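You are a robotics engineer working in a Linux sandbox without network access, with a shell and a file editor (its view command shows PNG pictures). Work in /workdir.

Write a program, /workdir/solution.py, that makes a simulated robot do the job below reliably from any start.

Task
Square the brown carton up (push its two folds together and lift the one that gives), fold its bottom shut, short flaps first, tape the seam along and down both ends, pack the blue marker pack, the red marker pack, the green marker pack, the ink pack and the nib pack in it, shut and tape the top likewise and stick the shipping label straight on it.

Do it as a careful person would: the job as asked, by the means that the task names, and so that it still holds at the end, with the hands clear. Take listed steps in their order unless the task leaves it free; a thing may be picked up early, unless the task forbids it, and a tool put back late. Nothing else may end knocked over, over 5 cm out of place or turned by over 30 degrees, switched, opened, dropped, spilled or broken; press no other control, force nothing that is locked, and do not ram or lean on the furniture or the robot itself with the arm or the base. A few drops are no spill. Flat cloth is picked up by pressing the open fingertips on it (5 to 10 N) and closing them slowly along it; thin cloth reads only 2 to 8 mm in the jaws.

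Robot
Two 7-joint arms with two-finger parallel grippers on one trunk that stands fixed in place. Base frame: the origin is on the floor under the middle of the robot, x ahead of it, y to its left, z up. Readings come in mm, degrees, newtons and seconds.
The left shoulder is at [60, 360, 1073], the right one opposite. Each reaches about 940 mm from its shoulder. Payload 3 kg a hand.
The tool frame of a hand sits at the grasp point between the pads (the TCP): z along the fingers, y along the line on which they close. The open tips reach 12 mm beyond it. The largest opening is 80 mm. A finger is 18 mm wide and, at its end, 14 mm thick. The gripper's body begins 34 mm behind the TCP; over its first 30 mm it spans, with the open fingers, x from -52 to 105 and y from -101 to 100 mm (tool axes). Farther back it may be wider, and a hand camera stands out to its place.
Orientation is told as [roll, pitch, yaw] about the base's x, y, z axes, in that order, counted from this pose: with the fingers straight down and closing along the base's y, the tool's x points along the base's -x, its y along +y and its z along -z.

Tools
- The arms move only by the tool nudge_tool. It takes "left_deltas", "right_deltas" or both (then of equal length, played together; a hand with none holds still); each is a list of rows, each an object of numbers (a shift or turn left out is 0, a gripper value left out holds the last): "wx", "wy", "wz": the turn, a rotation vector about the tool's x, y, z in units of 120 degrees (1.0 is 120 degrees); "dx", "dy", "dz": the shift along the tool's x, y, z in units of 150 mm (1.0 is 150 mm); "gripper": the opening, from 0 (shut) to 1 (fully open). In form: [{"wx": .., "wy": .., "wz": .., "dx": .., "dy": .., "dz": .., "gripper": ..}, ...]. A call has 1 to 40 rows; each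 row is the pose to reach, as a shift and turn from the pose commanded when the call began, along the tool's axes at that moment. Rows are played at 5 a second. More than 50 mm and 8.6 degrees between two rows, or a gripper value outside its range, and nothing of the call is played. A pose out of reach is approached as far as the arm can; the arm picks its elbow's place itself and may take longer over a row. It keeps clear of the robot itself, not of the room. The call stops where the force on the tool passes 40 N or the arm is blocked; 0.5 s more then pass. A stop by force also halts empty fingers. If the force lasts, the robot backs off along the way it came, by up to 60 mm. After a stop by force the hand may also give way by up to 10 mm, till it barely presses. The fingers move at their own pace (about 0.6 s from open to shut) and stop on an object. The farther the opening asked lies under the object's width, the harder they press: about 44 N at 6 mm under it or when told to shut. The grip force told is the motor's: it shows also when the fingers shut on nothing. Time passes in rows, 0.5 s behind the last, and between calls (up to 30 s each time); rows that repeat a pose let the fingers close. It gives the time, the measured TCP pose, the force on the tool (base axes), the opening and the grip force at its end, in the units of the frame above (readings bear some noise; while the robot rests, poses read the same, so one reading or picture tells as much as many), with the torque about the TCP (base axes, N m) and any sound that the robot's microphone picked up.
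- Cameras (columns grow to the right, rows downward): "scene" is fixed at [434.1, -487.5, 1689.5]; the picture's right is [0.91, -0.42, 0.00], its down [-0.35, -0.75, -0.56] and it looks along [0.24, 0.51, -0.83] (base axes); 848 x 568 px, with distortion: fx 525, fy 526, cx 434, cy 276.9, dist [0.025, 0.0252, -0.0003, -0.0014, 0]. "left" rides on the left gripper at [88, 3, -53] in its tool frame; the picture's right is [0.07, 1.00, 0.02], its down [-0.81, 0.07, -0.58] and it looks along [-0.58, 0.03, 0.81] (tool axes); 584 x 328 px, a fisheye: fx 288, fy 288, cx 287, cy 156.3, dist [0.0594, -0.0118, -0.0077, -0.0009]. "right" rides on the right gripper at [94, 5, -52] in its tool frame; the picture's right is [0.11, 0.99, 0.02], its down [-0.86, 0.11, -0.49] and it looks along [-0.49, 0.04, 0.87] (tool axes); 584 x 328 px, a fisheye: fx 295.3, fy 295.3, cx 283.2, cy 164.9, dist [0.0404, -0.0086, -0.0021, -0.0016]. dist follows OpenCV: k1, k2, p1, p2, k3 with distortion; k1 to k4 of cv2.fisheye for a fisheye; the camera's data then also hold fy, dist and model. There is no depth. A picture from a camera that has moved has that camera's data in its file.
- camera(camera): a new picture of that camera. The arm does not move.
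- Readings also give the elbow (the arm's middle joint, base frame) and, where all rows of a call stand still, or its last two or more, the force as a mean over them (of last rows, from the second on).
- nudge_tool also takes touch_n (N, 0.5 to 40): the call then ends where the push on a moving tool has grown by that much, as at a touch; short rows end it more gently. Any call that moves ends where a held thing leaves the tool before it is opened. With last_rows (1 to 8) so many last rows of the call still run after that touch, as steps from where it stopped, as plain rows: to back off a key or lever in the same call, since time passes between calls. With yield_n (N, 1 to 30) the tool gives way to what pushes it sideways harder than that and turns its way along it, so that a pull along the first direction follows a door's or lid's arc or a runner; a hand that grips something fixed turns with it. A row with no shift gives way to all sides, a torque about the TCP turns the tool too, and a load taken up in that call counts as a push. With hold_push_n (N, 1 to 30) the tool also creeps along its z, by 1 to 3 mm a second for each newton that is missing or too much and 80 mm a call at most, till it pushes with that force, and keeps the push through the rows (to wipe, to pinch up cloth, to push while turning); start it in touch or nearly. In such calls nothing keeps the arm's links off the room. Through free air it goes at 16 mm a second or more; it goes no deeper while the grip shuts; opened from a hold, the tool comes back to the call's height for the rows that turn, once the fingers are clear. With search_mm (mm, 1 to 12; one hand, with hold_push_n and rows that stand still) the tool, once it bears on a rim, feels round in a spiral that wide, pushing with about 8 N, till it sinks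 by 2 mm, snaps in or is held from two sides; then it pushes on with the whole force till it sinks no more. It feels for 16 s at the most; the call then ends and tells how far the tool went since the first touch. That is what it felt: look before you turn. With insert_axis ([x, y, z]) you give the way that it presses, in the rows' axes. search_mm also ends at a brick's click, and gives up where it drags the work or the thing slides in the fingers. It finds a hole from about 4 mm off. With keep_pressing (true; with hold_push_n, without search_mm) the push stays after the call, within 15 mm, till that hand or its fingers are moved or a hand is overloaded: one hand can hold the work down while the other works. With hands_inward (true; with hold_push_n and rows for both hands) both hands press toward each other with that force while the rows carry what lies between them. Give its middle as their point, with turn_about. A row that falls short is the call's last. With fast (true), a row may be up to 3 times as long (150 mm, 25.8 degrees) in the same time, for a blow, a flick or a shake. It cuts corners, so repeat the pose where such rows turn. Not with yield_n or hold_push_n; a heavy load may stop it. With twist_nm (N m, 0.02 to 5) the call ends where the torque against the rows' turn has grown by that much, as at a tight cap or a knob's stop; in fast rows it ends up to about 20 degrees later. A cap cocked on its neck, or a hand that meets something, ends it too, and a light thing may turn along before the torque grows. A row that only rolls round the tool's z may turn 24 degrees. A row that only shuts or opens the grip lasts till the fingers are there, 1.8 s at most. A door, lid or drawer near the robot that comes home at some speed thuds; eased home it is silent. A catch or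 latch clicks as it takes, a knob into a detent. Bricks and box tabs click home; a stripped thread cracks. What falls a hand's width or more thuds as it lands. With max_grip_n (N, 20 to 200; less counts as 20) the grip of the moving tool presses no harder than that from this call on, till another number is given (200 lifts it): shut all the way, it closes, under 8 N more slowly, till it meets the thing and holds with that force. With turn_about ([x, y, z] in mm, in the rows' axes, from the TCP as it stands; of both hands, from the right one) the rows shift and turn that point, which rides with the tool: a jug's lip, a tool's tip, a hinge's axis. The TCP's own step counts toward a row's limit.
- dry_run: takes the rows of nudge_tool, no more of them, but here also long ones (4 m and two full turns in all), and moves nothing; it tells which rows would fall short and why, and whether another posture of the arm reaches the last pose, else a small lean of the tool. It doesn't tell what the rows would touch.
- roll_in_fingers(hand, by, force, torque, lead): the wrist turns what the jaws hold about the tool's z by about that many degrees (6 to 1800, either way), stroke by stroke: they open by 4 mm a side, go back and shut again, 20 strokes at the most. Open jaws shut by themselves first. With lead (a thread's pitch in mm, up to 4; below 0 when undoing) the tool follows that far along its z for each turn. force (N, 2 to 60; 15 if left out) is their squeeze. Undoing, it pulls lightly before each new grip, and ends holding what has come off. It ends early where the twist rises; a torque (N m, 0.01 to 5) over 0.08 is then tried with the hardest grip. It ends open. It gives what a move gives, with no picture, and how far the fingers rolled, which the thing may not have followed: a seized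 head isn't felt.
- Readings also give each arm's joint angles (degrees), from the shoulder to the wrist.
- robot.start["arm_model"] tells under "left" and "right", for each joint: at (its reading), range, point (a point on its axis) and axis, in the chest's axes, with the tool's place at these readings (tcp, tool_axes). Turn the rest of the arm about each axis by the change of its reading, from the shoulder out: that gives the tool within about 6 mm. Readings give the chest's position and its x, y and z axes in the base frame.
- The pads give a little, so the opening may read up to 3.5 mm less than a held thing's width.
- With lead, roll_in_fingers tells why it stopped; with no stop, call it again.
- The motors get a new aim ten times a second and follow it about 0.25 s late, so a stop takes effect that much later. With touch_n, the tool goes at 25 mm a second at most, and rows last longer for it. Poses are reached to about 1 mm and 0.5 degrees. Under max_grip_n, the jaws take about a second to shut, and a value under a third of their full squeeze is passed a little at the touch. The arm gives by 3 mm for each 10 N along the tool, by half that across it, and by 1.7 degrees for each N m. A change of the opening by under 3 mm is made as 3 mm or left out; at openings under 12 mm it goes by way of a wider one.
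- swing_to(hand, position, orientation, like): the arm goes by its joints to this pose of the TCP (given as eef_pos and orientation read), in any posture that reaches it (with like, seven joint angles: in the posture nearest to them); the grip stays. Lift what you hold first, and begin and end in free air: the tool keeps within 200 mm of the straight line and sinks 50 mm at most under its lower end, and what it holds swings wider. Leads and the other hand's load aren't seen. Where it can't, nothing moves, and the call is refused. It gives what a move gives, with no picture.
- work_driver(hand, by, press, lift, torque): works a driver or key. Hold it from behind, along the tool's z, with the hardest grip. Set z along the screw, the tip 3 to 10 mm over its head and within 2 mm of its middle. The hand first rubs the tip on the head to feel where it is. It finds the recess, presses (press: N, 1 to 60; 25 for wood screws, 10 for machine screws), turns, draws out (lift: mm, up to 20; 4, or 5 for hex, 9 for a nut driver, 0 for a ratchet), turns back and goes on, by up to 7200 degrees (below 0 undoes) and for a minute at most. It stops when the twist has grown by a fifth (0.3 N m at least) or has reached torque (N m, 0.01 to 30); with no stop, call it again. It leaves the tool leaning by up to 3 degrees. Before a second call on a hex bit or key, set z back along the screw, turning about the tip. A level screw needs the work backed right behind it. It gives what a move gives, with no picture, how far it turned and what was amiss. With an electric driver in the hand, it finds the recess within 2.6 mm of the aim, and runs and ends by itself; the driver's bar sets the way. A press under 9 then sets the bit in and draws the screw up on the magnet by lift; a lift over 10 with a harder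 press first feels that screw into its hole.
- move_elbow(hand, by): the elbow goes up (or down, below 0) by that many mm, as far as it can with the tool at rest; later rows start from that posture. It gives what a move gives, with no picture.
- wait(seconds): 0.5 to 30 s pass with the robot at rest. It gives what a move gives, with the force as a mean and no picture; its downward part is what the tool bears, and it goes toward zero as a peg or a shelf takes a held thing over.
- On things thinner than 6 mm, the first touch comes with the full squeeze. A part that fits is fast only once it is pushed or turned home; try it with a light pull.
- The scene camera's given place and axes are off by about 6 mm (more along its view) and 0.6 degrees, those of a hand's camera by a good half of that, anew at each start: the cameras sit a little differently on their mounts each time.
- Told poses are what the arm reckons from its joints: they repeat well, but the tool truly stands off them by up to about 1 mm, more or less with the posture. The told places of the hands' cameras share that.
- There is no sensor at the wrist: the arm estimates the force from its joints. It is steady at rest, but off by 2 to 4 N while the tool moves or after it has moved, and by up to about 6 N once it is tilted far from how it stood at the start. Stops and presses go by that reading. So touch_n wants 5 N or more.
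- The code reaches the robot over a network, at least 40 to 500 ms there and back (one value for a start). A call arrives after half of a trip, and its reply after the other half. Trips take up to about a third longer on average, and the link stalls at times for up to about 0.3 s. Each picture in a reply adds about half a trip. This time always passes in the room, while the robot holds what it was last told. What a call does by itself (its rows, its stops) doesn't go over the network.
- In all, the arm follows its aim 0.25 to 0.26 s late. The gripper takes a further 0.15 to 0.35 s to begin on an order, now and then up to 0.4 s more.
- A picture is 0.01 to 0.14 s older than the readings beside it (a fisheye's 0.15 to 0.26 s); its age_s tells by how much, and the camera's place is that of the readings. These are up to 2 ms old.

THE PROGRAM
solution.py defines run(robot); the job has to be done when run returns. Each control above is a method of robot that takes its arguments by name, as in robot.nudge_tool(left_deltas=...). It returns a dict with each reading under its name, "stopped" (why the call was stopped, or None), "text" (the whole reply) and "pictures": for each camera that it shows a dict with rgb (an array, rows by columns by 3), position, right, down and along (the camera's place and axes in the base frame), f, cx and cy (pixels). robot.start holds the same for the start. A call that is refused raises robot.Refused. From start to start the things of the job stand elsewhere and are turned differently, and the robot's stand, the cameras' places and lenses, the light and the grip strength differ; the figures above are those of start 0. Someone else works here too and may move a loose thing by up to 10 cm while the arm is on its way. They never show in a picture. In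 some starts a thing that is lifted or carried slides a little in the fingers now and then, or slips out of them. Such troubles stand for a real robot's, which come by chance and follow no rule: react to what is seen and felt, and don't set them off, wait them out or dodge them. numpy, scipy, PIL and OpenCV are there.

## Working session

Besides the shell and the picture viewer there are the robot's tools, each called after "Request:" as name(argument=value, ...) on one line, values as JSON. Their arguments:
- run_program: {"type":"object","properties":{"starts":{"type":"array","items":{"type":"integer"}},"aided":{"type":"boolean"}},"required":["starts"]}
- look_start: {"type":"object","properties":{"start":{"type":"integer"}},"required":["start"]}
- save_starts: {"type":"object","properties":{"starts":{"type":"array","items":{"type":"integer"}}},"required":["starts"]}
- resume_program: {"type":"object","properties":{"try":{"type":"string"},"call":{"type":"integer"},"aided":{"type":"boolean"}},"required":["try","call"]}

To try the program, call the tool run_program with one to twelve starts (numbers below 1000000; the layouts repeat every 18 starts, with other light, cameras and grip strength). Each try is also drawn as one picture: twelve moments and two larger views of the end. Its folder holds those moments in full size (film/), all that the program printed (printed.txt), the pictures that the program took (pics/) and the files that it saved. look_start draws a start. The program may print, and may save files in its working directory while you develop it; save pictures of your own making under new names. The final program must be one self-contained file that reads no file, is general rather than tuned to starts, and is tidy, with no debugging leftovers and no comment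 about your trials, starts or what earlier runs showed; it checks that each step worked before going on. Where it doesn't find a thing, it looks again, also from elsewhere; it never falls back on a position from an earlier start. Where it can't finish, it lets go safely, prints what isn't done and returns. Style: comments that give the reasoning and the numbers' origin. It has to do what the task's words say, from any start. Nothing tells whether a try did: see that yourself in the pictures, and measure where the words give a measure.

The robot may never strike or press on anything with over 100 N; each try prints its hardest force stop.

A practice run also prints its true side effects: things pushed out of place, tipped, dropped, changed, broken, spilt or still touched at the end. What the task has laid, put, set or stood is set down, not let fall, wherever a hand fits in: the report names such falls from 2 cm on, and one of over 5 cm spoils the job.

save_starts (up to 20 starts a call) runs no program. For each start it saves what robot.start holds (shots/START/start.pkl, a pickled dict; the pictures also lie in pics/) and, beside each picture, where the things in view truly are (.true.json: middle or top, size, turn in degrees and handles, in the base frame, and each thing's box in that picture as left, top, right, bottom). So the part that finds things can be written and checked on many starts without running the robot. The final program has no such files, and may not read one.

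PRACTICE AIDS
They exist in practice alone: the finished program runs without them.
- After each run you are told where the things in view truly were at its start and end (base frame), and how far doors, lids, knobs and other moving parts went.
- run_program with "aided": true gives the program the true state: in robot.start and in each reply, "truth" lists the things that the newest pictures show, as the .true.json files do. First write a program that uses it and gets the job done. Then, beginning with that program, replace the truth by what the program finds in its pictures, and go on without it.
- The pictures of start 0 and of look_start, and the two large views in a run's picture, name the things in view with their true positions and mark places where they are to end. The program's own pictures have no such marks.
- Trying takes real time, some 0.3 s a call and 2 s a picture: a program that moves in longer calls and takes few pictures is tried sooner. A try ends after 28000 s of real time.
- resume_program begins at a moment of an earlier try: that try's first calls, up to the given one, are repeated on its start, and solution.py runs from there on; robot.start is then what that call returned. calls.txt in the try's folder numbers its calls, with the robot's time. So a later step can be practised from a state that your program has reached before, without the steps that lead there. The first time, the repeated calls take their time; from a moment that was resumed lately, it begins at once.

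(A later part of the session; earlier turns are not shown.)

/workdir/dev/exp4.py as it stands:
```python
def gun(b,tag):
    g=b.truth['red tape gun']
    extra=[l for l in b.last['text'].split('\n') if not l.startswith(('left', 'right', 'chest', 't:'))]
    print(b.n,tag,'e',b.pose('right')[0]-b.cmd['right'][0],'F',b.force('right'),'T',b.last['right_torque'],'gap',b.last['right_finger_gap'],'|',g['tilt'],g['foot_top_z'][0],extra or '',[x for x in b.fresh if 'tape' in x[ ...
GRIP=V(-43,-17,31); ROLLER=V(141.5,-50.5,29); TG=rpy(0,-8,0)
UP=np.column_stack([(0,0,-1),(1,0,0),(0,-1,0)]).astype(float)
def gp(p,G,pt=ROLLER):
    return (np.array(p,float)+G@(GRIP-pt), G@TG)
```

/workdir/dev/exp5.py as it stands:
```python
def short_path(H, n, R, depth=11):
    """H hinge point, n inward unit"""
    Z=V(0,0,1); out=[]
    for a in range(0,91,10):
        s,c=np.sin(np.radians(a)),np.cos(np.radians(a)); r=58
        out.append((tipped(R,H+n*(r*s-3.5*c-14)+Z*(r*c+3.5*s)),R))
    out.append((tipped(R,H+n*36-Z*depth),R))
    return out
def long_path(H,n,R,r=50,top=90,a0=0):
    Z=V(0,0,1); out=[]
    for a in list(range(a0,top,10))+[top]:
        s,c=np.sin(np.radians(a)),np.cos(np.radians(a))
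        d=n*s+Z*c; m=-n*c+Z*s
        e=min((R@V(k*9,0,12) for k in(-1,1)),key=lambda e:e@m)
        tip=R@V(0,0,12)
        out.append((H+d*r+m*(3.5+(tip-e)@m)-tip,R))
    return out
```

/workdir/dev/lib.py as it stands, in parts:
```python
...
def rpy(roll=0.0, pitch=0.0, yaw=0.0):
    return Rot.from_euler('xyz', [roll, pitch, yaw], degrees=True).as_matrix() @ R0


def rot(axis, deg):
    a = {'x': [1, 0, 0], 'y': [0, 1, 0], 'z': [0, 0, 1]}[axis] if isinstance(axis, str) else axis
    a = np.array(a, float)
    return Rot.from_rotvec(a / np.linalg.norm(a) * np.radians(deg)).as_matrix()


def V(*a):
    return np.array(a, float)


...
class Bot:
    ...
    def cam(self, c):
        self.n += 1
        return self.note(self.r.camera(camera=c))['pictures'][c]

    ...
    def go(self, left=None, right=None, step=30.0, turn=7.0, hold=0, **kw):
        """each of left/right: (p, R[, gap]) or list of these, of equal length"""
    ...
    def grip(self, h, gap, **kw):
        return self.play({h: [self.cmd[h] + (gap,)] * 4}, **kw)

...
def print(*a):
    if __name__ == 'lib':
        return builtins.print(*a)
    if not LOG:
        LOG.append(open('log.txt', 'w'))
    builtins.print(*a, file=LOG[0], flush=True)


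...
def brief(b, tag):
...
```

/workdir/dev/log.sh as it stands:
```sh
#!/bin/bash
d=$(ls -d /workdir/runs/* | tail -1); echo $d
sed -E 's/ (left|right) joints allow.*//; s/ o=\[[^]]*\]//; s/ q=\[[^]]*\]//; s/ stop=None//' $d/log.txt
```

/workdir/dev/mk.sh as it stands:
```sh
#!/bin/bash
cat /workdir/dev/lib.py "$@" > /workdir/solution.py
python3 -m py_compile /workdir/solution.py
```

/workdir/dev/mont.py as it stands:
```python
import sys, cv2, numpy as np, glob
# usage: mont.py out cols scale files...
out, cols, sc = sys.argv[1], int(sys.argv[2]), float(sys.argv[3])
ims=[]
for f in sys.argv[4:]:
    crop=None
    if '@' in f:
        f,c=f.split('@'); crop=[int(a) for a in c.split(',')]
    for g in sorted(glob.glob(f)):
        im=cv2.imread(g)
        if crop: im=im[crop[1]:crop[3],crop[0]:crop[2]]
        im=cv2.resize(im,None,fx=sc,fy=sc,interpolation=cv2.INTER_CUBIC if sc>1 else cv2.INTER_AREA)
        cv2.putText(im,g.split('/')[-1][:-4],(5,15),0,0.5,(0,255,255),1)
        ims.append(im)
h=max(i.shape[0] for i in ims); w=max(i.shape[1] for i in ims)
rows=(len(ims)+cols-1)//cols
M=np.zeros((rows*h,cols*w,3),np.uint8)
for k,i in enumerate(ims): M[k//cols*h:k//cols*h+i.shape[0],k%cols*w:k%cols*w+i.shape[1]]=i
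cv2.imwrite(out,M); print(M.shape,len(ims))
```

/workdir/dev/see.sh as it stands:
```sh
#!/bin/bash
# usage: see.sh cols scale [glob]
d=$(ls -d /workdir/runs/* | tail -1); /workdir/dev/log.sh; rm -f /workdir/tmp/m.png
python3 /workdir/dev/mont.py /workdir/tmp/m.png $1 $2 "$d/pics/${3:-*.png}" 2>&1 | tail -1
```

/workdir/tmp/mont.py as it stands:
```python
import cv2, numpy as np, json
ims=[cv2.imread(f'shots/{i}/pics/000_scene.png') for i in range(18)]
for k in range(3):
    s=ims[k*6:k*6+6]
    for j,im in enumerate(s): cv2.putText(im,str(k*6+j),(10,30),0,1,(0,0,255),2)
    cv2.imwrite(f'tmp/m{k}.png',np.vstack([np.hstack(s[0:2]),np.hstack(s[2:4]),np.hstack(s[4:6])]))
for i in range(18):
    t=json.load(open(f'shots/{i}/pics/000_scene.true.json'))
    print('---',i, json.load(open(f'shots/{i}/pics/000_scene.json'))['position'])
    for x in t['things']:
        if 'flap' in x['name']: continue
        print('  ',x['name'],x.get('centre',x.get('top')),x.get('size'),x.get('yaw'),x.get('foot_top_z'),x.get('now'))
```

View /workdir/tmp/m.png

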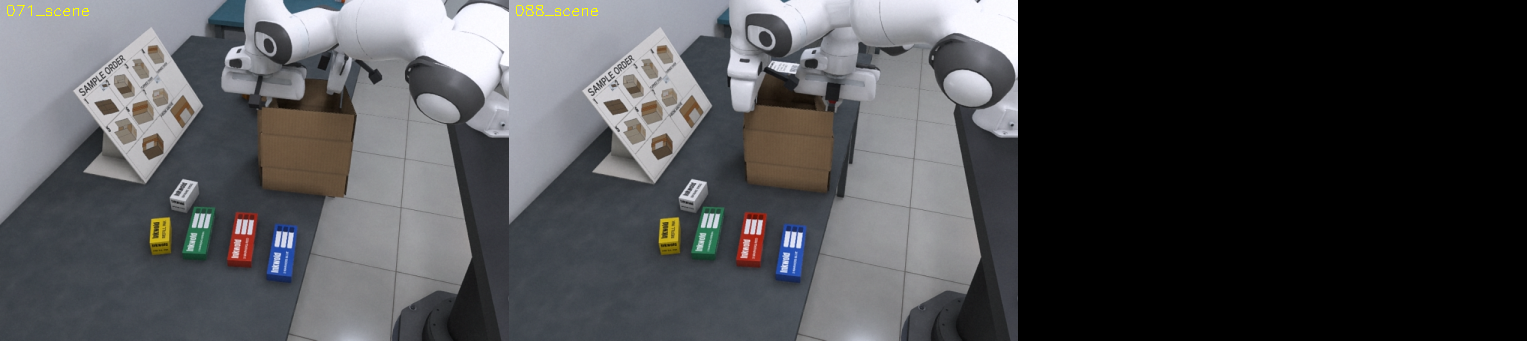

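```bash
cd /workdir
tail -2 runs/021_start4/calls.txt; cat > dev/exp3.py <<'EOF'
def run(robot):
    b = Bot(robot)
    b.go(left=(b.cmd['left'][0]+V(0,20,90),None))
    p=V(561,50,972)
    b.go(left=(p+V(0,0,70),rpy(0,0,-90),40)); b.go(left=(p,None),step=10); b.grip('left',0); brief(b,'pinch')
    b.grip('right',30); b.go(right=(V(715,-125,1040),None))
    RR=rot('x',30)@rpy()
    P=short_path(V(638,-145,913),V(0,1,0),RR,depth=5)
    b.go(right=(P[0][0]+V(0,-35,80),RR,0)); b.go(right=(P[0][0]+V(0,-25,0),RR),hold=3); brief(b,'pre')
    for k in (1,4,7,10,11):
        b.go(right=P[max(0,k-3) if k<11 else 10:k],hold=4,step=6); brief(b,f'k{k}')
    b.go(right=(P[-1][0]+V(0,-40,140),RR)); brief(b,'up')
    RR=rpy(0,0,180)
    b.go(right=(V(720,-150,1070),rpy(0,0,90)))
    PR=long_path(V(713,-80,917),V(-1,0,0),RR)
    b.go(right=(PR[0][0]+V(20,0,80),RR,0))
    b.go(right=(PR[0][0]+V(20,0,0),RR),hold=3); brief(b,'pre')
    for k in range(10):
        b.go(right=PR[k],hold=3,step=5); brief(b,f'k{k}')
        if b.last['stopped']: break
    b.cam('scene')
EOF
dev/mk.sh dev/exp4.py dev/exp5.py dev/exp3.py
```

```text
55 144.8 s nudge_tool
56 146.9 s nudge_tool
```

Request:
resume_program(try="021_start4", call=56, aided=true)

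```text
start 4: the program ran to its end; ended at 199 s after 25 calls; force stops 1, the hardest at 41 N; side effects: order carton back bottom is still touched; order carton front bottom is still touched; picture: runs/024_start4/film.png
truly, at the start (base frame, mm): brown carton middle [697.0, 52.0, 742.0], turned -89.0 degrees; marker pack middle [607.0, 320.0, 751.0], turned -87.0 degrees; brown carton inside top [652.0, 51.0, 818.0], turned -89.0 degrees; marker pack middle [704.0, 295.0, 751.0], turned -83.0 degrees; marker pack middle [810.0, 298.0, 751.0], turned -82.0 degrees; ink pack middle [891.0, 334.0, 760.0], turned -71.0 degrees; nib pack middle [883.0, 190.0, 760.0], turned -96.0 degrees; shipping label middle [764.0, -461.0, 815.0], turned -95.0 degrees; red tape gun middle [710.0, -317.0, 769.0], turned 1.0 degrees; brown carton back bottom flap middle [611.0, -100.0, 751.0], turned to 0.0 degrees (shut 90.0, open 0.0); brown carton back wall middle [700.0, -98.0, 751.0], turned to 178.0 degrees (shut 90.0, open 0.0); brown carton back top flap middle [789.0, -96.0, 751.0], turned to 0.0 degrees (shut 90.0, open 0.0); brown carton left bottom flap middle [611.0, 85.0, 748.0], turned to 0.0 degrees (shut 90.0, open 0.0); brown carton front bottom flap middle [608.0, 50.0, 742.0], turned to 0.0 degrees (shut 90.0, open 0.0); brown carton left wall middle [696.0, 87.0, 748.0], turned to 2.0 degrees (shut 90.0, open 0.0); label feeder middle [789.0, -463.0, 777.0], turned -95.0 degrees
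truly, at the end (base frame, mm): brown carton middle [535.0, -27.0, 866.0], turned -100.0 degrees; marker pack middle [607.0, 320.0, 751.0], turned -87.0 degrees; marker pack middle [704.0, 298.0, 751.0], turned -84.0 degrees; marker pack middle [810.0, 298.0, 751.0], turned -82.0 degrees; ink pack middle [891.0, 334.0, 760.0], turned -71.0 degrees; nib pack middle [883.0, 190.0, 760.0], turned -96.0 degrees; shipping label middle [764.0, -461.0, 815.0], turned -95.0 degrees; brown carton back bottom flap middle [682.0, -55.0, 956.0], turned to 4.4 degrees (shut 90.0, open 0.0); brown carton left bottom flap middle [624.0, 40.0, 938.0], turned to 50.5 degrees (shut 90.0, open 0.0); brown carton front bottom flap middle [536.0, -27.0, 955.0], turned to 3.3 degrees (shut 90.0, open 0.0); brown carton right bottom flap middle [596.0, -119.0, 934.0], turned to 58.5 degrees (shut 90.0, open 0.0); brown carton back wall middle [686.0, -56.0, 868.0], turned to 90.4 degrees (shut 90.0, open 0.0); brown carton left wall middle [631.0, 69.0, 867.0], turned to 89.6 degrees (shut 90.0, open 0.0); brown carton right wall middle [590.0, -152.0, 867.0], turned to 89.6 degrees (shut 90.0, open 0.0); brown carton back top flap middle [687.0, -56.0, 779.0], turned to -0.4 degrees (shut 90.0, open 0.0); brown carton left top flap middle [631.0, 68.0, 782.0], turned to 0.0 degrees (shut 90.0, open 0.0)
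truly, parts that move: brown carton back bottom flap turns from 90 (shut) to 0 (open) degrees: 0 at the start, -2.1 to 4.5 on the way, 4.4 at the end; brown carton back wall turns from 90 (shut) to 0 (open) degrees: 178 at the start, 86.8 to 178 on the way, 90.4 at the end; brown carton back top flap turns from 90 (shut) to 0 (open) degrees: 0 at the start, -0.4 to 0.9 on the way, -0.4 at the end; brown carton left bottom flap turns from 90 (shut) to 0 (open) degrees: 0 at the start, 0 to 96.5 on the way, 50.5 at the end; brown carton front bottom flap turns from 90 (shut) to 0 (open) degrees: 0 at the start, -0.1 to 4.4 on the way, 3.3 at the end; brown carton left wall turns from 90 (shut) to 0 (open) degrees: 2 at the start, 2 to 93.2 on the way, 89.6 at the end; brown carton right bottom flap turns from 90 (shut) to 0 (open) degrees: -0 at the start, -0 to 111.8 on the way, 58.5 at the end; brown carton right wall turns from 90 (shut) to 0 (open) degrees: 76.8 at the start, 76 to 93.2 on the way, 89.6 at the end
```

```bash
cd /workdir && dev/see.sh 3 0.8
```

```text
/workdir/runs/024_start4
4 pinch t=155 lF=[0,0,0] e=1.0 g=3.4 rF=[-1,0,0] e=0.0 g=3.4 c=[561,-31,866] yaw=-90 tilt=90 lb=50 lw=87 rw=87
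8 pre t=164 lF=[-2,0,0] e=1.0 g=3.4 rF=[1,1,-1] e=0.7 g=0.0 c=[562,-31,866] yaw=-90 tilt=90 lb=50 lw=87 rw=87
9 k1 t=166 lF=[-2,-1,0] e=1.0 g=3.4 rF=[-1,-2,0] e=1.0 g=0.0 c=[562,-31,866] yaw=-90 tilt=90 lb=50 lw=87 rw=87
10 k4 t=169 lF=[-1,2,0] e=0.9 g=3.4 rF=[-1,-3,5] e=2.3 g=0.0 c=[562,-30,866] yaw=-90 tilt=90 lb=50 lw=93 rb=16 rw=93
11 k7 t=172 lF=[0,0,0] e=0.8 g=3.4 rF=[0,-1,7] e=2.0 g=0.0 c=[562,-30,866] yaw=-90 tilt=90 lb=50 lw=93 rb=45 rw=93
12 k10 t=174 lF=[0,-1,0] e=0.9 g=3.4 rF=[0,2,8] e=3.7 g=0.0 c=[562,-30,867] yaw=-89 tilt=90 lb=50 lw=92 rb=92 rw=92
13 k11 t=176 lF=[0,-3,1] e=1.3 g=3.4 rF=[0,6,6] e=3.6 g=0.0 c=[561,-31,867] yaw=-89 tilt=90 lb=50 lw=88 rb=112 rw=88
14 up t=178 lF=[-1,0,0] e=1.2 g=3.4 rF=[-1,0,-2] e=0.2 g=0.0 c=[562,-31,867] yaw=-90 tilt=90 lb=50 lw=87 rb=58 rw=87
17 pre t=187 lF=[-1,-1,-1] e=0.9 g=3.4 rF=[0,-1,1] e=0.1 g=0.0 c=[562,-31,866] yaw=-90 tilt=90 lb=50 lw=87 rb=58 rw=87
18 k0 t=189 lF=[-2,0,0] e=0.9 g=3.4 rF=[1,0,2] e=0.6 g=0.0 c=[561,-31,866] yaw=-90 tilt=90 lb=50 lw=87 rb=58 rw=87
19 k1 t=190 lF=[-4,0,1] e=0.9 g=3.4 rF=[3,-1,2] e=0.6 g=0.0 c=[559,-31,866] yaw=-91 tilt=89 bb=4 fb=2 lb=50 lw=90 rb=59 rw=90
20 k2 t=192 lF=[-7,1,2] e=1.7 g=3.9 rF=[6,-2,4] e=1.5 g=0.0 c=[555,-31,866] yaw=-94 tilt=88 bb=4 fb=4 lb=50 lw=90 rb=59 rw=90
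21 k3 t=194 lF=[-10,2,3] e=2.5 g=4.7 rF=[10,-4,4] e=4.2 g=0.0 c=[549,-30,866] yaw=-97 tilt=88 bb=4 fb=4 lb=50 lw=90 rb=59 rw=90
22 k4 t=195 lF=[-16,7,4] e=4.5 g=5.2 rF=[17,-8,7] e=9.0 g=0.0 c=[543,-29,866] yaw=-99 tilt=89 bb=4 fb=4 lb=50 lw=90 rb=59 rw=90
23 k5 t=197 lF=[-21,10,5] e=6.1 g=6.0 rF=[22,-14,10] e=13.3 g=0.0 c=[535,-27,866] yaw=-101 tilt=90 bb=4 fb=4 lb=50 lw=90 rb=58 rw=90
24 k6 t=198 STOP stopped in row 5 (right hand): the force on the tool passed its limit at 41 N (the readings are from after the stop); the commanded pose is now the measured one lF=[-4,0,3] e=9.7 g=5.2 rF=[4,0,4] e=0.0 g=0.0 c=[535,-27,866] yaw=-100 tilt=90 bb=4 fb=3 lb=50 lw=90 rb=58 rw=90
(454, 2034, 3) 1
```

View /workdir/tmp/m.png

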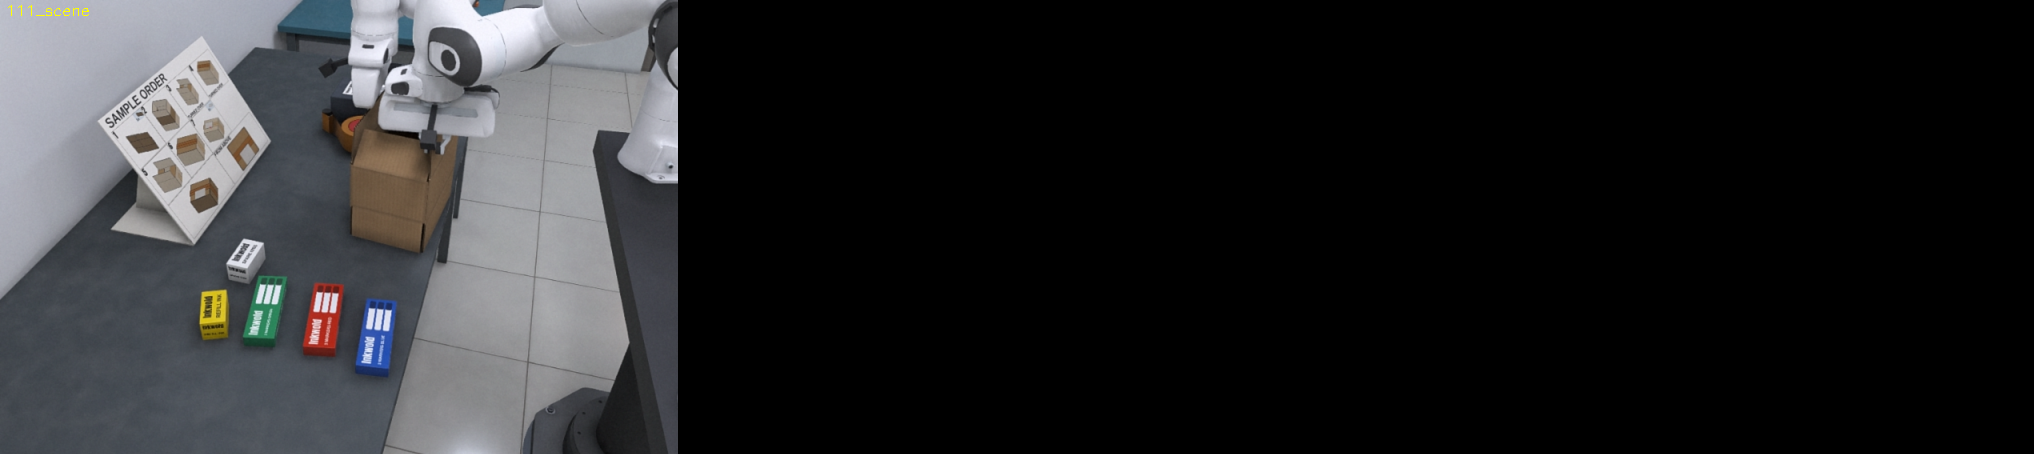

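```bash
cd /workdir
sed -n 68,72p runs/024_start4/calls.txt; cat > dev/exp3.py <<'EOF'
def run(robot):
    b = Bot(robot); brief(b,'')
    b.grip('left',30); b.go(left=(V(561,50,1040),None)); b.go(left=(V(450,200,1040),rpy()))
    RR=rpy(0,0,180)
    b.go(right=(V(680,-100,1070),rpy(0,0,90),80))
    c=V(679,-37,913)
    def pose(u,h,t):
        R=rot('x',-t)@RR      # left finger low
        e=R@V(0,-54,12)
        return (c+V(0,u,h)-e,R)
    b.go(right=pose(72,120,25))
    for u,h,t in ((72,60,25),(60,30,25),(44,8,25),(44,6,18),(48,5,10),(54,3,0)):
        b.go(right=pose(u,h,t),hold=3,step=6); brief(b,f'{u} {h} {t}')
    RL=rot('x',-15)@rot('y',-45)@rpy()
    PL=long_path(V(564,-30,917),V(1,0,0),RL)
    b.go(left=(PL[0][0]+V(-40,0,0),RL,0),hold=3); brief(b,'pre')
    for k in (1,3,5,7,10):
        b.go(left=PL[max(0,k-2):k],hold=3,step=5); brief(b,f'k{k}')
        if b.last['stopped']: return
    b.cam('scene')
    b.go(right=pose(54,120,0)); brief(b,'up')
    PR=long_path(V(714,-40,917),V(-1,0,0),RR)
    b.go(right=(PR[0][0]+V(20,0,60),RR,0))
    b.go(right=(PR[0][0]+V(20,0,0),RR),hold=3); brief(b,'pre')
    for k in (1,3,5,7,10):
        b.go(right=PR[max(0,k-2):k],hold=3,step=5); brief(b,f'k{k}')
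        if b.last['stopped']: return
    b.cam('scene')
    b.go(right=PR[3:9][::-1],left=PL[3:9][::-1]); brief(b,'rel')
    b.go(right=(V(680,-200,1080),rpy(0,0,90),80),left=(V(500,150,1080),rpy(),80)); brief(b,'away')
    b.cam('scene')
EOF
dev/mk.sh dev/exp4.py dev/exp5.py dev/exp3.py
```

```text
68 174.3 s nudge_tool
69 176.3 s nudge_tool
70 178.0 s nudge_tool
71 181.5 s nudge_tool
72 184.8 s nudge_tool
```

Request:
resume_program(try="024_start4", call=70, aided=true)

```text
start 4: the program ran to its end; ended at 241 s after 30 calls; force stops 0; side effects: none; picture: runs/025_start4/film.png
truly, at the start (base frame, mm): brown carton middle [697.0, 52.0, 742.0], turned -89.0 degrees; marker pack middle [607.0, 320.0, 751.0], turned -87.0 degrees; brown carton inside top [652.0, 51.0, 818.0], turned -89.0 degrees; marker pack middle [704.0, 295.0, 751.0], turned -83.0 degrees; marker pack middle [810.0, 298.0, 751.0], turned -82.0 degrees; ink pack middle [891.0, 334.0, 760.0], turned -71.0 degrees; nib pack middle [883.0, 190.0, 760.0], turned -96.0 degrees; shipping label middle [764.0, -461.0, 815.0], turned -95.0 degrees; red tape gun middle [710.0, -317.0, 769.0], turned 1.0 degrees; brown carton back bottom flap middle [611.0, -100.0, 751.0], turned to 0.0 degrees (shut 90.0, open 0.0); brown carton back wall middle [700.0, -98.0, 751.0], turned to 178.0 degrees (shut 90.0, open 0.0); brown carton back top flap middle [789.0, -96.0, 751.0], turned to 0.0 degrees (shut 90.0, open 0.0); brown carton left bottom flap middle [611.0, 85.0, 748.0], turned to 0.0 degrees (shut 90.0, open 0.0); brown carton front bottom flap middle [608.0, 50.0, 742.0], turned to 0.0 degrees (shut 90.0, open 0.0); brown carton left wall middle [696.0, 87.0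, 748.0], turned to 2.0 degrees (shut 90.0, open 0.0); label feeder middle [789.0, -463.0, 777.0], turned -95.0 degrees
truly, at the end (base frame, mm): brown carton middle [623.0, -48.0, 866.0], turned -89.0 degrees; marker pack middle [607.0, 320.0, 751.0], turned -87.0 degrees; brown carton inside top [699.0, -47.0, 911.0], turned -89.0 degrees; marker pack middle [704.0, 298.0, 751.0], turned -84.0 degrees; marker pack middle [810.0, 298.0, 751.0], turned -82.0 degrees; ink pack middle [891.0, 334.0, 760.0], turned -71.0 degrees; nib pack middle [883.0, 190.0, 760.0], turned -96.0 degrees; shipping label middle [764.0, -461.0, 815.0], turned -95.0 degrees; brown carton right bottom flap middle [701.0, -130.0, 933.0], turned to 58.5 degrees (shut 90.0, open 0.0); brown carton front bottom flap middle [623.0, -48.0, 955.0], turned to 0.2 degrees (shut 90.0, open 0.0); brown carton back bottom flap middle [776.0, -53.0, 955.0], turned to 0.9 degrees (shut 90.0, open 0.0); brown carton right wall middle [700.0, -162.0, 866.0], turned to 87.5 degrees (shut 90.0, open 0.0); brown carton left bottom flap middle [697.0, 32.0, 937.0], turned to 50.6 degrees (shut 90.0, open 0.0); brown carton back wall middle [776.0, -53.0, 866.0], turned to 92.5 degrees (shut 90.0, open 0.0); brown carton right top flap middle [700.0, -162.0, 782.0], turned to -0.0 degrees (shut 90.0, open 0.0); brown carton left wall middle [698.0, 62.0, 866.0], turned to 87.5 degrees (shut 90.0, open 0.0)
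truly, parts that move: brown carton back bottom flap turns from 90 (shut) to 0 (open) degrees: 0 at the start, -0.3 to 11.5 on the way, 0.9 at the end; brown carton back wall turns from 90 (shut) to 0 (open) degrees: 178 at the start, 86.8 to 178 on the way, 92.5 at the end; brown carton back top flap turns from 90 (shut) to 0 (open) degrees: 0 at the start, 0 to 6.8 on the way, 1.4 at the end; brown carton left bottom flap turns from 90 (shut) to 0 (open) degrees: 0 at the start, 0 to 90.2 on the way, 50.6 at the end; brown carton front bottom flap turns from 90 (shut) to 0 (open) degrees: 0 at the start, -0.8 to 9.8 on the way, 0.2 at the end; brown carton left wall turns from 90 (shut) to 0 (open) degrees: 2 at the start, 2 to 93.2 on the way, 87.5 at the end; brown carton right bottom flap turns from 90 (shut) to 0 (open) degrees: -0 at the start, -0 to 111.8 on the way, 58.5 at the end; brown carton right wall turns from 90 (shut) to 0 (open) degrees: 86.7 at the start, 86.6 to 93.2 on the way, 87.5 at the end
```

```bash
cd /workdir && dev/see.sh 3 0.6
```

```text
/workdir/runs/025_start4
0  t=178 lF=[-1,0,0] e=0.0 g=3.4 rF=[-1,0,-2] e=0.0 g=0.0 c=[562,-31,867] yaw=-90 tilt=90 lb=50 lw=87 rb=58 rw=87
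6 72 60 25 t=194 lF=[-1,0,0] e=0.2 g=30.4 rF=[-2,0,4] e=1.5 g=80.1 c=[561,-31,866] yaw=-90 tilt=90 lb=50 lw=87 rb=58 rw=87
7 60 30 25 t=197 lF=[-1,0,0] e=0.2 g=30.4 rF=[-2,2,5] e=0.8 g=80.1 c=[561,-31,866] yaw=-90 tilt=90 lb=62 lw=87 rb=58 rw=87
8 44 8 25 t=199 lF=[-1,-1,0] e=0.1 g=30.4 rF=[-2,2,7] e=1.1 g=79.8 c=[561,-40,866] yaw=-90 tilt=90 lb=84 lw=87 rb=58 rw=87
9 44 6 18 t=200 lF=[0,-1,0] e=0.1 g=30.4 rF=[0,2,8] e=2.3 g=79.6 c=[561,-39,866] yaw=-90 tilt=90 lb=84 lw=87 rb=59 rw=87
10 48 5 10 t=202 lF=[-1,0,0] e=0.1 g=30.4 rF=[-2,1,7] e=2.7 g=79.6 c=[561,-44,866] yaw=-91 tilt=90 lb=84 lw=87 rb=72 rw=87
11 54 3 0 t=204 lF=[0,1,0] e=0.1 g=30.4 rF=[-1,0,6] e=2.0 g=79.8 c=[561,-42,866] yaw=-91 tilt=90 lb=88 lw=88 rb=88 rw=88
12 pre t=207 lF=[-3,2,1] e=0.6 g=0.0 rF=[1,-1,4] e=1.7 g=80.1 c=[561,-42,866] yaw=-91 tilt=90 lb=88 lw=87 rb=88 rw=87
13 k1 t=210 lF=[-3,1,0] e=0.7 g=0.0 rF=[1,-1,5] e=1.6 g=80.1 c=[561,-42,866] yaw=-91 tilt=90 fb=2 lb=88 lw=87 rb=88 rw=87
14 k3 t=212 lF=[-7,1,2] e=1.0 g=0.0 rF=[3,0,5] e=1.8 g=80.1 c=[570,-42,873] yaw=-91 tilt=93 bt=2 fb=8 lb=90 lw=87 rb=90 rw=87
15 k5 t=215 lF=[-8,1,3] e=1.8 g=0.0 rF=[5,-1,7] e=2.8 g=80.1 c=[587,-45,876] yaw=-89 tilt=94 bt=7 fb=10 lb=90 lw=87 rb=90 rw=87
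16 k7 t=217 lF=[-8,1,3] e=1.4 g=0.0 rF=[4,-2,6] e=2.0 g=80.1 c=[606,-43,866] yaw=-91 tilt=90 bb=4 bt=6 fb=8 lb=87 lw=88 rb=88 rw=88
17 k10 t=219 lF=[-10,2,3] e=1.7 g=0.0 rF=[6,-1,6] e=2.6 g=80.1 c=[618,-43,866] yaw=-91 tilt=90 bb=12 bt=4 fb=6 lb=87 lw=88 rb=87 rw=88
19 up t=221 lF=[-2,1,1] e=1.0 g=0.0 rF=[-1,-1,1] e=1.1 g=80.1 c=[623,-48,866] yaw=-89 tilt=90 lb=51 lw=88 rb=58 rw=88
21 pre t=224 lF=[-3,2,1] e=0.3 g=0.0 rF=[0,0,3] e=1.4 g=0.0 c=[623,-48,866] yaw=-89 tilt=90 lb=51 lw=88 rb=58 rw=88
22 k1 t=226 lF=[-3,1,2] e=0.2 g=0.0 rF=[0,1,1] e=0.7 g=0.0 c=[623,-48,866] yaw=-89 tilt=90 lb=51 lw=88 rb=58 rw=88
23 k3 t=228 lF=[-3,1,2] e=0.2 g=0.0 rF=[1,0,1] e=1.0 g=0.0 c=[623,-48,866] yaw=-89 tilt=90 lb=51 lw=88 rb=58 rw=88
24 k5 t=230 lF=[-3,1,2] e=0.2 g=0.0 rF=[-1,0,2] e=1.1 g=0.0 c=[623,-48,866] yaw=-89 tilt=90 lb=51 lw=88 rb=58 rw=88
25 k7 t=232 lF=[-4,0,1] e=0.3 g=0.0 rF=[0,0,3] e=1.1 g=0.0 c=[623,-48,866] yaw=-89 tilt=90 lb=51 lw=88 rb=58 rw=88
26 k10 t=235 lF=[-4,0,1] e=0.4 g=0.0 rF=[0,-2,28] e=12.8 g=0.0 c=[622,-48,866] yaw=-89 tilt=90 lb=51 lw=88 rb=58 rw=88
28 rel t=237 lF=[-3,1,0] e=1.3 g=0.0 rF=[-1,0,1] e=1.1 g=0.0 c=[623,-48,866] yaw=-89 tilt=90 lb=51 lw=88 rb=58 rw=88
29 away t=240 lF=[0,-1,-1] e=0.8 g=80.1 rF=[0,0,2] e=1.1 g=79.6 c=[623,-48,866] yaw=-89 tilt=90 lb=51 lw=88 rb=58 rw=88
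(341, 1527, 3) 3
```

View /workdir/tmp/m.png

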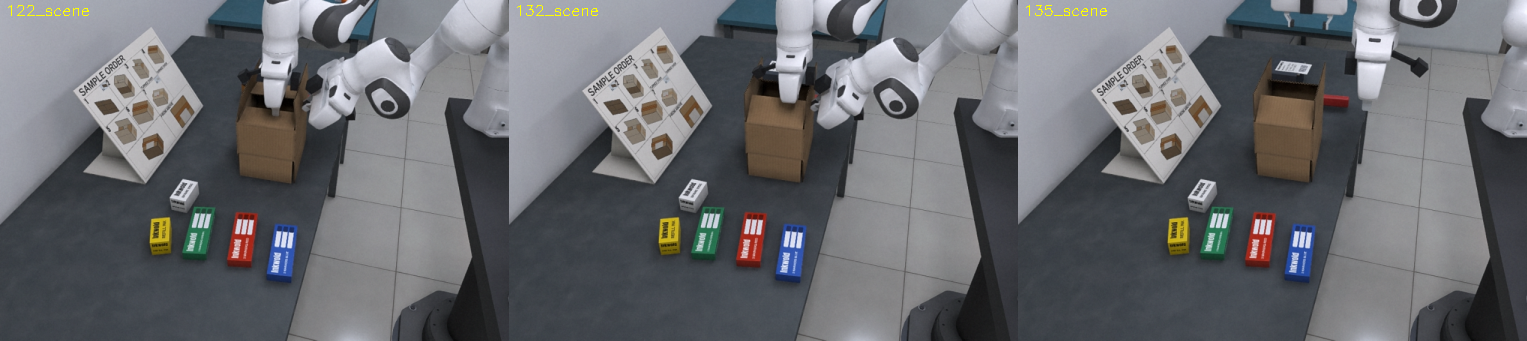

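```bash
cd /workdir && python3 - <<'EOF'
s=open('dev/exp3.py').read()
s=s.replace("    b.grip('left',30);","""    p=V(715,-110,972)
    b.go(right=(p+V(0,0,70),rpy(0,0,90),40)); b.go(right=(p,None),step=10); b.grip('right',0); brief(b,'pinch')
    H=V(564,50,917); p0,R_=b.cmd['left']
    for a in (-5,-10,-15,-20,-30,-45,-30,-20,-10,0):
        b.go(left=(H+rot('y',a)@(p0-H),rot('y',a)@R_),hold=3); brief(b,f'a{a}'); print(b.last['left_torque'])
    b.grip('right',30); b.go(right=(p+V(0,0,70),None))
    b.grip('left',30); brief(b,'rel');""").replace("V(1,0,0),RL)","V(1,0,0),RL,r=58)").replace("((72,60,25),(60,30,25),(44,8,25),(44,6,18),(48,5,10),(54,3,0))","((68,50,25),(56,30,25),(50,8,25),(50,6,18),(52,5,10),(54,1,0))")
open('dev/exp3.py','w').write(s)
EOF
dev/mk.sh dev/exp4.py dev/exp5.py dev/exp3.py
```

```text
(no output)
```

Request:
resume_program(try="024_start4", call=70, aided=true)

```text
start 4: the program ran to its end; ended at 266 s after 45 calls; force stops 0; side effects: none; picture: runs/026_start4/film.png
truly, at the start (base frame, mm): brown carton middle [697.0, 52.0, 742.0], turned -89.0 degrees; marker pack middle [607.0, 320.0, 751.0], turned -87.0 degrees; brown carton inside top [652.0, 51.0, 818.0], turned -89.0 degrees; marker pack middle [704.0, 295.0, 751.0], turned -83.0 degrees; marker pack middle [810.0, 298.0, 751.0], turned -82.0 degrees; ink pack middle [891.0, 334.0, 760.0], turned -71.0 degrees; nib pack middle [883.0, 190.0, 760.0], turned -96.0 degrees; shipping label middle [764.0, -461.0, 815.0], turned -95.0 degrees; red tape gun middle [710.0, -317.0, 769.0], turned 1.0 degrees; brown carton back bottom flap middle [611.0, -100.0, 751.0], turned to 0.0 degrees (shut 90.0, open 0.0); brown carton back wall middle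 [700.0, -98.0, 751.0], turned to 178.0 degrees (shut 90.0, open 0.0); brown carton back top flap middle [789.0, -96.0, 751.0], turned to 0.0 degrees (shut 90.0, open 0.0); brown carton left bottom flap middle [611.0, 85.0, 748.0], turned to 0.0 degrees (shut 90.0, open 0.0); brown carton front bottom flap middle [608.0, 50.0, 742.0], turned to 0.0 degrees (shut 90.0, open 0.0); brown carton left wall middle [696.0, 87.0, 748.0], turned to 2.0 degrees (shut 90.0, open 0.0); label feeder middle [789.0, -463.0, 777.0], turned -95.0 degrees
truly, at the end (base frame, mm): brown carton middle [631.0, -45.0, 866.0], turned -89.0 degrees; marker pack middle [607.0, 320.0, 751.0], turned -87.0 degrees; brown carton inside top [708.0, -44.0, 911.0], turned -89.0 degrees; marker pack middle [704.0, 298.0, 751.0], turned -84.0 degrees; marker pack middle [810.0, 298.0, 751.0], turned -82.0 degrees; ink pack middle [891.0, 334.0, 760.0], turned -71.0 degrees; nib pack middle [883.0, 190.0, 760.0], turned -96.0 degrees; shipping label middle [764.0, -461.0, 815.0], turned -95.0 degrees; brown carton right bottom flap middle [710.0, -122.0, 923.0], turned to 74.8 degrees (shut 90.0, open 0.0); brown carton front bottom flap middle [629.0, -45.0, 955.0], turned to -2.5 degrees (shut 90.0, open 0.0); brown carton right wall middle [709.0, -159.0, 866.0], turned to 88.1 degrees (shut 90.0, open 0.0); brown carton back bottom flap middle [782.0, -48.0, 955.0], turned to 3.4 degrees (shut 90.0, open 0.0); brown carton left bottom flap middle [706.0, 36.0, 938.0], turned to 50.5 degrees (shut 90.0, open 0.0); brown carton back wall middle [785.0, -48.0, 866.0], turned to 91.9 degrees (shut 90.0, open 0.0); brown carton right top flap middle [709.0, -159.0, 782.0], turned to -0.0 degrees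 (shut 90.0, open 0.0); brown carton left wall middle [707.0, 65.0, 866.0], turned to 88.1 degrees (shut 90.0, open 0.0)
truly, parts that move: brown carton back bottom flap turns from 90 (shut) to 0 (open) degrees: 0 at the start, -0.5 to 16.8 on the way, 3.4 at the end; brown carton back wall turns from 90 (shut) to 0 (open) degrees: 178 at the start, 91.9 to 178 on the way, 91.9 at the end; brown carton back top flap turns from 90 (shut) to 0 (open) degrees: 0 at the start, 0 to 4.2 on the way, 1.3 at the end; brown carton left bottom flap turns from 90 (shut) to 0 (open) degrees: 0 at the start, 0 to 89.8 on the way, 50.5 at the end; brown carton front bottom flap turns from 90 (shut) to 0 (open) degrees: 0 at the start, -44.1 to 18.9 on the way, -2.5 at the end; brown carton left wall turns from 90 (shut) to 0 (open) degrees: 2 at the start, 2 to 88.1 on the way, 88.1 at the end; brown carton right bottom flap turns from 90 (shut) to 0 (open) degrees: 58.5 at the start, 58.5 to 89.9 on the way, 74.8 at the end; brown carton right wall turns from 90 (shut) to 0 (open) degrees: 86.9 at the start, 86.9 to 88.1 on the way, 88.1 at the end
```

```bash
cd /workdir && dev/see.sh 3 0.6
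```

```text
/workdir/runs/026_start4
0  t=178 lF=[-1,0,0] e=0.0 g=3.4 rF=[-1,0,-2] e=0.0 g=0.0 c=[562,-31,867] yaw=-90 tilt=90 lb=50 lw=87 rb=58 rw=87
3 pinch t=185 lF=[-2,-2,0] e=0.4 g=3.4 rF=[-1,-1,1] e=0.9 g=3.4 c=[561,-30,866] yaw=-90 tilt=90 lb=50 lw=87 rb=58 rw=87
4 a-5 t=187 lF=[0,0,0] e=1.3 g=3.4 rF=[-1,-2,2] e=0.9 g=3.4 c=[561,-30,866] yaw=-90 tilt=90 fb=-4 lb=50 lw=87 rb=58 rw=87
[0.05, 0.26, 0.07]
5 a-10 t=188 lF=[-1,1,4] e=0.7 g=3.4 rF=[-1,-1,3] e=1.3 g=3.4 c=[560,-31,866] yaw=-90 tilt=90 fb=-9 lb=50 lw=87 rb=58 rw=87
[0.02, 0.37, 0.16]
6 a-15 t=190 lF=[0,1,3] e=1.3 g=3.4 rF=[-1,0,2] e=1.4 g=3.4 c=[560,-31,866] yaw=-90 tilt=90 fb=-13 lb=50 lw=87 rb=58 rw=87
[-0.1, 0.33, 0.1]
7 a-20 t=191 lF=[0,0,3] e=1.7 g=3.4 rF=[0,0,4] e=1.4 g=3.4 c=[560,-31,866] yaw=-90 tilt=90 fb=-18 lb=50 lw=87 rb=58 rw=87
[-0.11, 0.47, 0.06]
8 a-30 t=193 lF=[0,3,8] e=2.0 g=3.4 rF=[-1,0,4] e=1.6 g=3.4 c=[560,-31,866] yaw=-90 tilt=90 fb=-28 lb=50 lw=87 rb=58 rw=87
[-0.29, 0.51, -0.04]
9 a-45 t=195 lF=[-1,1,8] e=2.5 g=3.4 rF=[0,0,4] e=1.3 g=3.4 c=[561,-31,866] yaw=-90 tilt=90 fb=-44 lb=50 lw=87 rb=58 rw=87
[-0.18, 0.38, 0.08]
10 a-30 t=196 lF=[-2,1,4] e=1.1 g=3.4 rF=[-1,0,2] e=1.0 g=3.4 c=[561,-31,866] yaw=-90 tilt=90 fb=-30 lb=50 lw=87 rb=58 rw=87
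[-0.05, 0.11, 0.1]
11 a-20 t=198 lF=[-4,1,4] e=1.2 g=3.4 rF=[0,0,2] e=0.8 g=3.4 c=[561,-31,866] yaw=-90 tilt=90 fb=-20 lb=50 lw=87 rb=58 rw=87
[-0.04, 0.12, -0.07]
12 a-10 t=200 lF=[-1,1,2] e=0.9 g=3.4 rF=[-1,0,3] e=1.0 g=3.4 c=[561,-30,866] yaw=-90 tilt=90 fb=-10 lb=50 lw=87 rb=58 rw=87
[-0.07, -0.04, 0.03]
13 a0 t=202 lF=[-3,1,1] e=0.9 g=3.4 rF=[1,1,2] e=0.8 g=3.4 c=[561,-30,867] yaw=-90 tilt=90 lb=50 lw=87 rb=58 rw=87
[0.11, -0.14, -0.1]
16 rel t=206 lF=[0,2,0] e=1.0 g=30.4 rF=[-1,1,2] e=1.0 g=30.4 c=[563,-29,866] yaw=-91 tilt=90 fb=-9 lb=50 lw=87 rb=58 rw=87
21 68 50 25 t=219 lF=[-2,0,1] e=0.6 g=30.4 rF=[-2,1,4] e=1.1 g=79.8 c=[563,-29,866] yaw=-91 tilt=90 fb=-9 lb=50 lw=87 rb=58 rw=87
22 56 30 25 t=221 lF=[-2,0,1] e=0.6 g=30.4 rF=[-1,2,3] e=1.3 g=79.8 c=[563,-31,866] yaw=-91 tilt=90 fb=-9 lb=63 lw=87 rb=58 rw=87
23 50 8 25 t=223 lF=[-1,0,1] e=0.6 g=30.4 rF=[-1,2,8] e=2.0 g=79.6 c=[563,-31,866] yaw=-91 tilt=90 fb=-9 lb=84 lw=87 rb=58 rw=87
24 50 6 18 t=225 lF=[0,1,0] e=0.5 g=30.4 rF=[-1,2,9] e=2.2 g=79.0 c=[563,-31,866] yaw=-91 tilt=90 fb=-9 lb=84 lw=87 rb=59 rw=87
25 52 5 10 t=226 lF=[-1,-1,-1] e=0.5 g=30.4 rF=[-1,1,9] e=2.4 g=79.0 c=[563,-39,866] yaw=-91 tilt=90 fb=-9 lb=84 lw=87 rb=72 rw=87
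26 54 1 0 t=228 lF=[1,0,1] e=0.5 g=30.4 rF=[1,-1,6] e=1.5 g=79.6 c=[564,-39,866] yaw=-91 tilt=90 fb=-9 lb=90 lw=87 rb=90 rw=87
27 pre t=231 lF=[-3,2,1] e=0.9 g=0.0 rF=[0,-1,6] e=1.4 g=79.6 c=[564,-39,866] yaw=-91 tilt=90 fb=-9 lb=90 lw=87 rb=90 rw=87
28 k1 t=234 lF=[-5,1,1] e=0.7 g=0.0 rF=[3,0,6] e=1.5 g=79.6 c=[564,-39,867] yaw=-91 tilt=90 fb=-2 lb=90 lw=87 rb=90 rw=87
29 k3 t=236 lF=[-7,2,1] e=1.0 g=0.0 rF=[3,0,6] e=1.4 g=79.8 c=[564,-39,866] yaw=-91 tilt=90 fb=18 lb=90 lw=87 rb=90 rw=87
30 k5 t=239 lF=[-7,1,3] e=1.2 g=0.0 rF=[3,0,6] e=1.5 g=79.8 c=[586,-36,866] yaw=-93 tilt=90 bt=4 fb=19 lb=90 lw=88 rb=90 rw=88
31 k7 t=241 lF=[-11,2,3] e=2.5 g=0.0 rF=[6,-1,7] e=2.3 g=79.8 c=[604,-36,866] yaw=-94 tilt=90 bb=3 bt=4 fb=17 lb=89 lw=87 rb=89 rw=87
32 k10 t=244 lF=[-14,1,2] e=3.2 g=0.0 rF=[8,-1,8] e=3.7 g=79.8 c=[626,-39,866] yaw=-93 tilt=90 bb=17 bt=3 ft=-4 lb=88 lw=87 rb=88 rw=87
34 up t=245 lF=[-3,1,1] e=0.5 g=0.0 rF=[-2,1,0] e=0.8 g=79.8 c=[632,-45,866] yaw=-89 tilt=90 bb=4 fb=-2 lb=50 lw=88 rb=87 rw=88
36 pre t=249 lF=[-2,1,2] e=0.4 g=0.0 rF=[1,1,2] e=1.4 g=0.0 c=[632,-45,866] yaw=-89 tilt=90 bb=4 fb=-2 lb=50 lw=88 rb=87 rw=88
37 k1 t=251 lF=[-2,1,2] e=0.5 g=0.0 rF=[1,1,1] e=1.5 g=0.0 c=[632,-45,866] yaw=-89 tilt=90 bb=4 fb=-2 lb=50 lw=88 rb=87 rw=88
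38 k3 t=253 lF=[-2,1,1] e=0.4 g=0.0 rF=[0,0,1] e=1.0 g=0.0 c=[632,-45,866] yaw=-89 tilt=90 bb=4 fb=-2 lb=50 lw=88 rb=87 rw=88
39 k5 t=255 lF=[-2,2,1] e=0.4 g=0.0 rF=[1,0,3] e=1.4 g=0.0 c=[632,-45,866] yaw=-89 tilt=90 bb=4 fb=-2 lb=50 lw=88 rb=87 rw=88
40 k7 t=257 lF=[-3,1,2] e=0.5 g=0.0 rF=[0,1,3] e=0.9 g=0.0 c=[632,-45,866] yaw=-89 tilt=90 bb=4 fb=-2 lb=50 lw=88 rb=87 rw=88
41 k10 t=260 lF=[-6,5,0] e=1.5 g=0.0 rF=[2,-3,23] e=10.4 g=0.0 c=[631,-45,866] yaw=-89 tilt=90 bb=4 fb=-4 lb=50 lw=88 rb=87 rw=88
43 rel t=262 lF=[-1,1,1] e=1.0 g=0.0 rF=[-2,-2,2] e=1.6 g=0.0 c=[631,-45,866] yaw=-89 tilt=90 bb=3 fb=-2 lb=50 lw=88 rb=75 rw=88
44 away t=265 lF=[0,-2,1] e=0.6 g=80.1 rF=[0,1,0] e=0.9 g=80.1 c=[631,-45,866] yaw=-89 tilt=90 bb=3 fb=-2 lb=50 lw=88 rb=75 rw=88
(341, 1527, 3) 3
```

View /workdir/tmp/m.png

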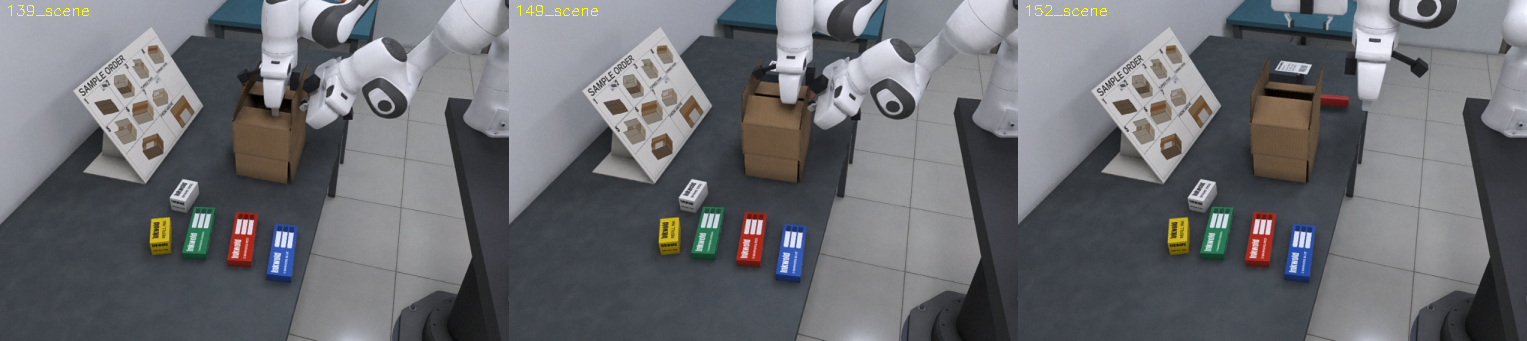

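```bash
cd /workdir
cat > dev/exp3.py <<'EOF'
def run(robot):
    b = Bot(robot); brief(b,'')
    b.grip('left',30); b.go(left=(V(561,50,1040),None)); b.go(left=(V(520,200,1060),rpy()))
    S=rot('x',-80)@rpy(0,0,90)
    def side(H,a,out=0):
        Q=rot('y',a); return (H+Q@V(0,out,62),Q@S)
    H=V(562,-31+110-9,917)
    b.go(left=(H+V(0,80,120),S,30)); b.go(left=side(H,0,50)); b.go(left=side(H,0),step=10); b.grip('left',0); brief(b,'side')
    RR=rpy(0,0,180)
    b.go(right=(V(680,-100,1070),rpy(0,0,90),80))
    c=V(679,-37,913)
    def pose(u,h,t):
        R=rot('x',t)@RR      # right finger low
        e=R@V(0,54,12)
        return (c+V(0,-u,h)-e,R)
    b.go(right=pose(72,120,25))
    for u,h,t in ((64,45,25),(52,25,25),(44,6,25),(44,5,18),(48,3,10),(54,1,0)):
        b.go(right=pose(u,h,t),hold=3,step=6); brief(b,f'{u} {h} {t}')
    for a in (10,25,45,60,70):
        b.go(left=side(H,a),hold=3,turn=4); brief(b,f'a{a}'); print(b.last['left_torque'])
    b.cam('scene')
    b.go(right=pose(54,120,0)); brief(b,'up')
    b.go(right=(V(650,-300,1080),rpy(0,0,90),80))
    b.go(left=side(H,40),hold=3); brief(b,'back');  b.grip('left',30); b.go(left=side(H,40,50)); brief(b,'rel')
    H=V(*b.truth['brown carton back bottom flap']['pivot'])+V(1.7,101,0)
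    b.go(left=side(H,0,50)); b.go(left=side(H,0),step=10); b.grip('left',0); brief(b,'side')
    for a in (10,25,45,60,70):
        b.go(left=side(H,-a),hold=3,turn=4); brief(b,f'a{a}'); print(b.last['left_torque'])
    b.go(left=side(H,-40),hold=3); brief(b,'back');  b.grip('left',30); b.go(left=side(H,-40,50)); brief(b,'rel')
    b.go(left=(H+V(-100,120,120),S))
    b.cam('scene')
EOF
dev/mk.sh dev/exp4.py dev/exp5.py dev/exp3.py
```

```text
(no output)
```

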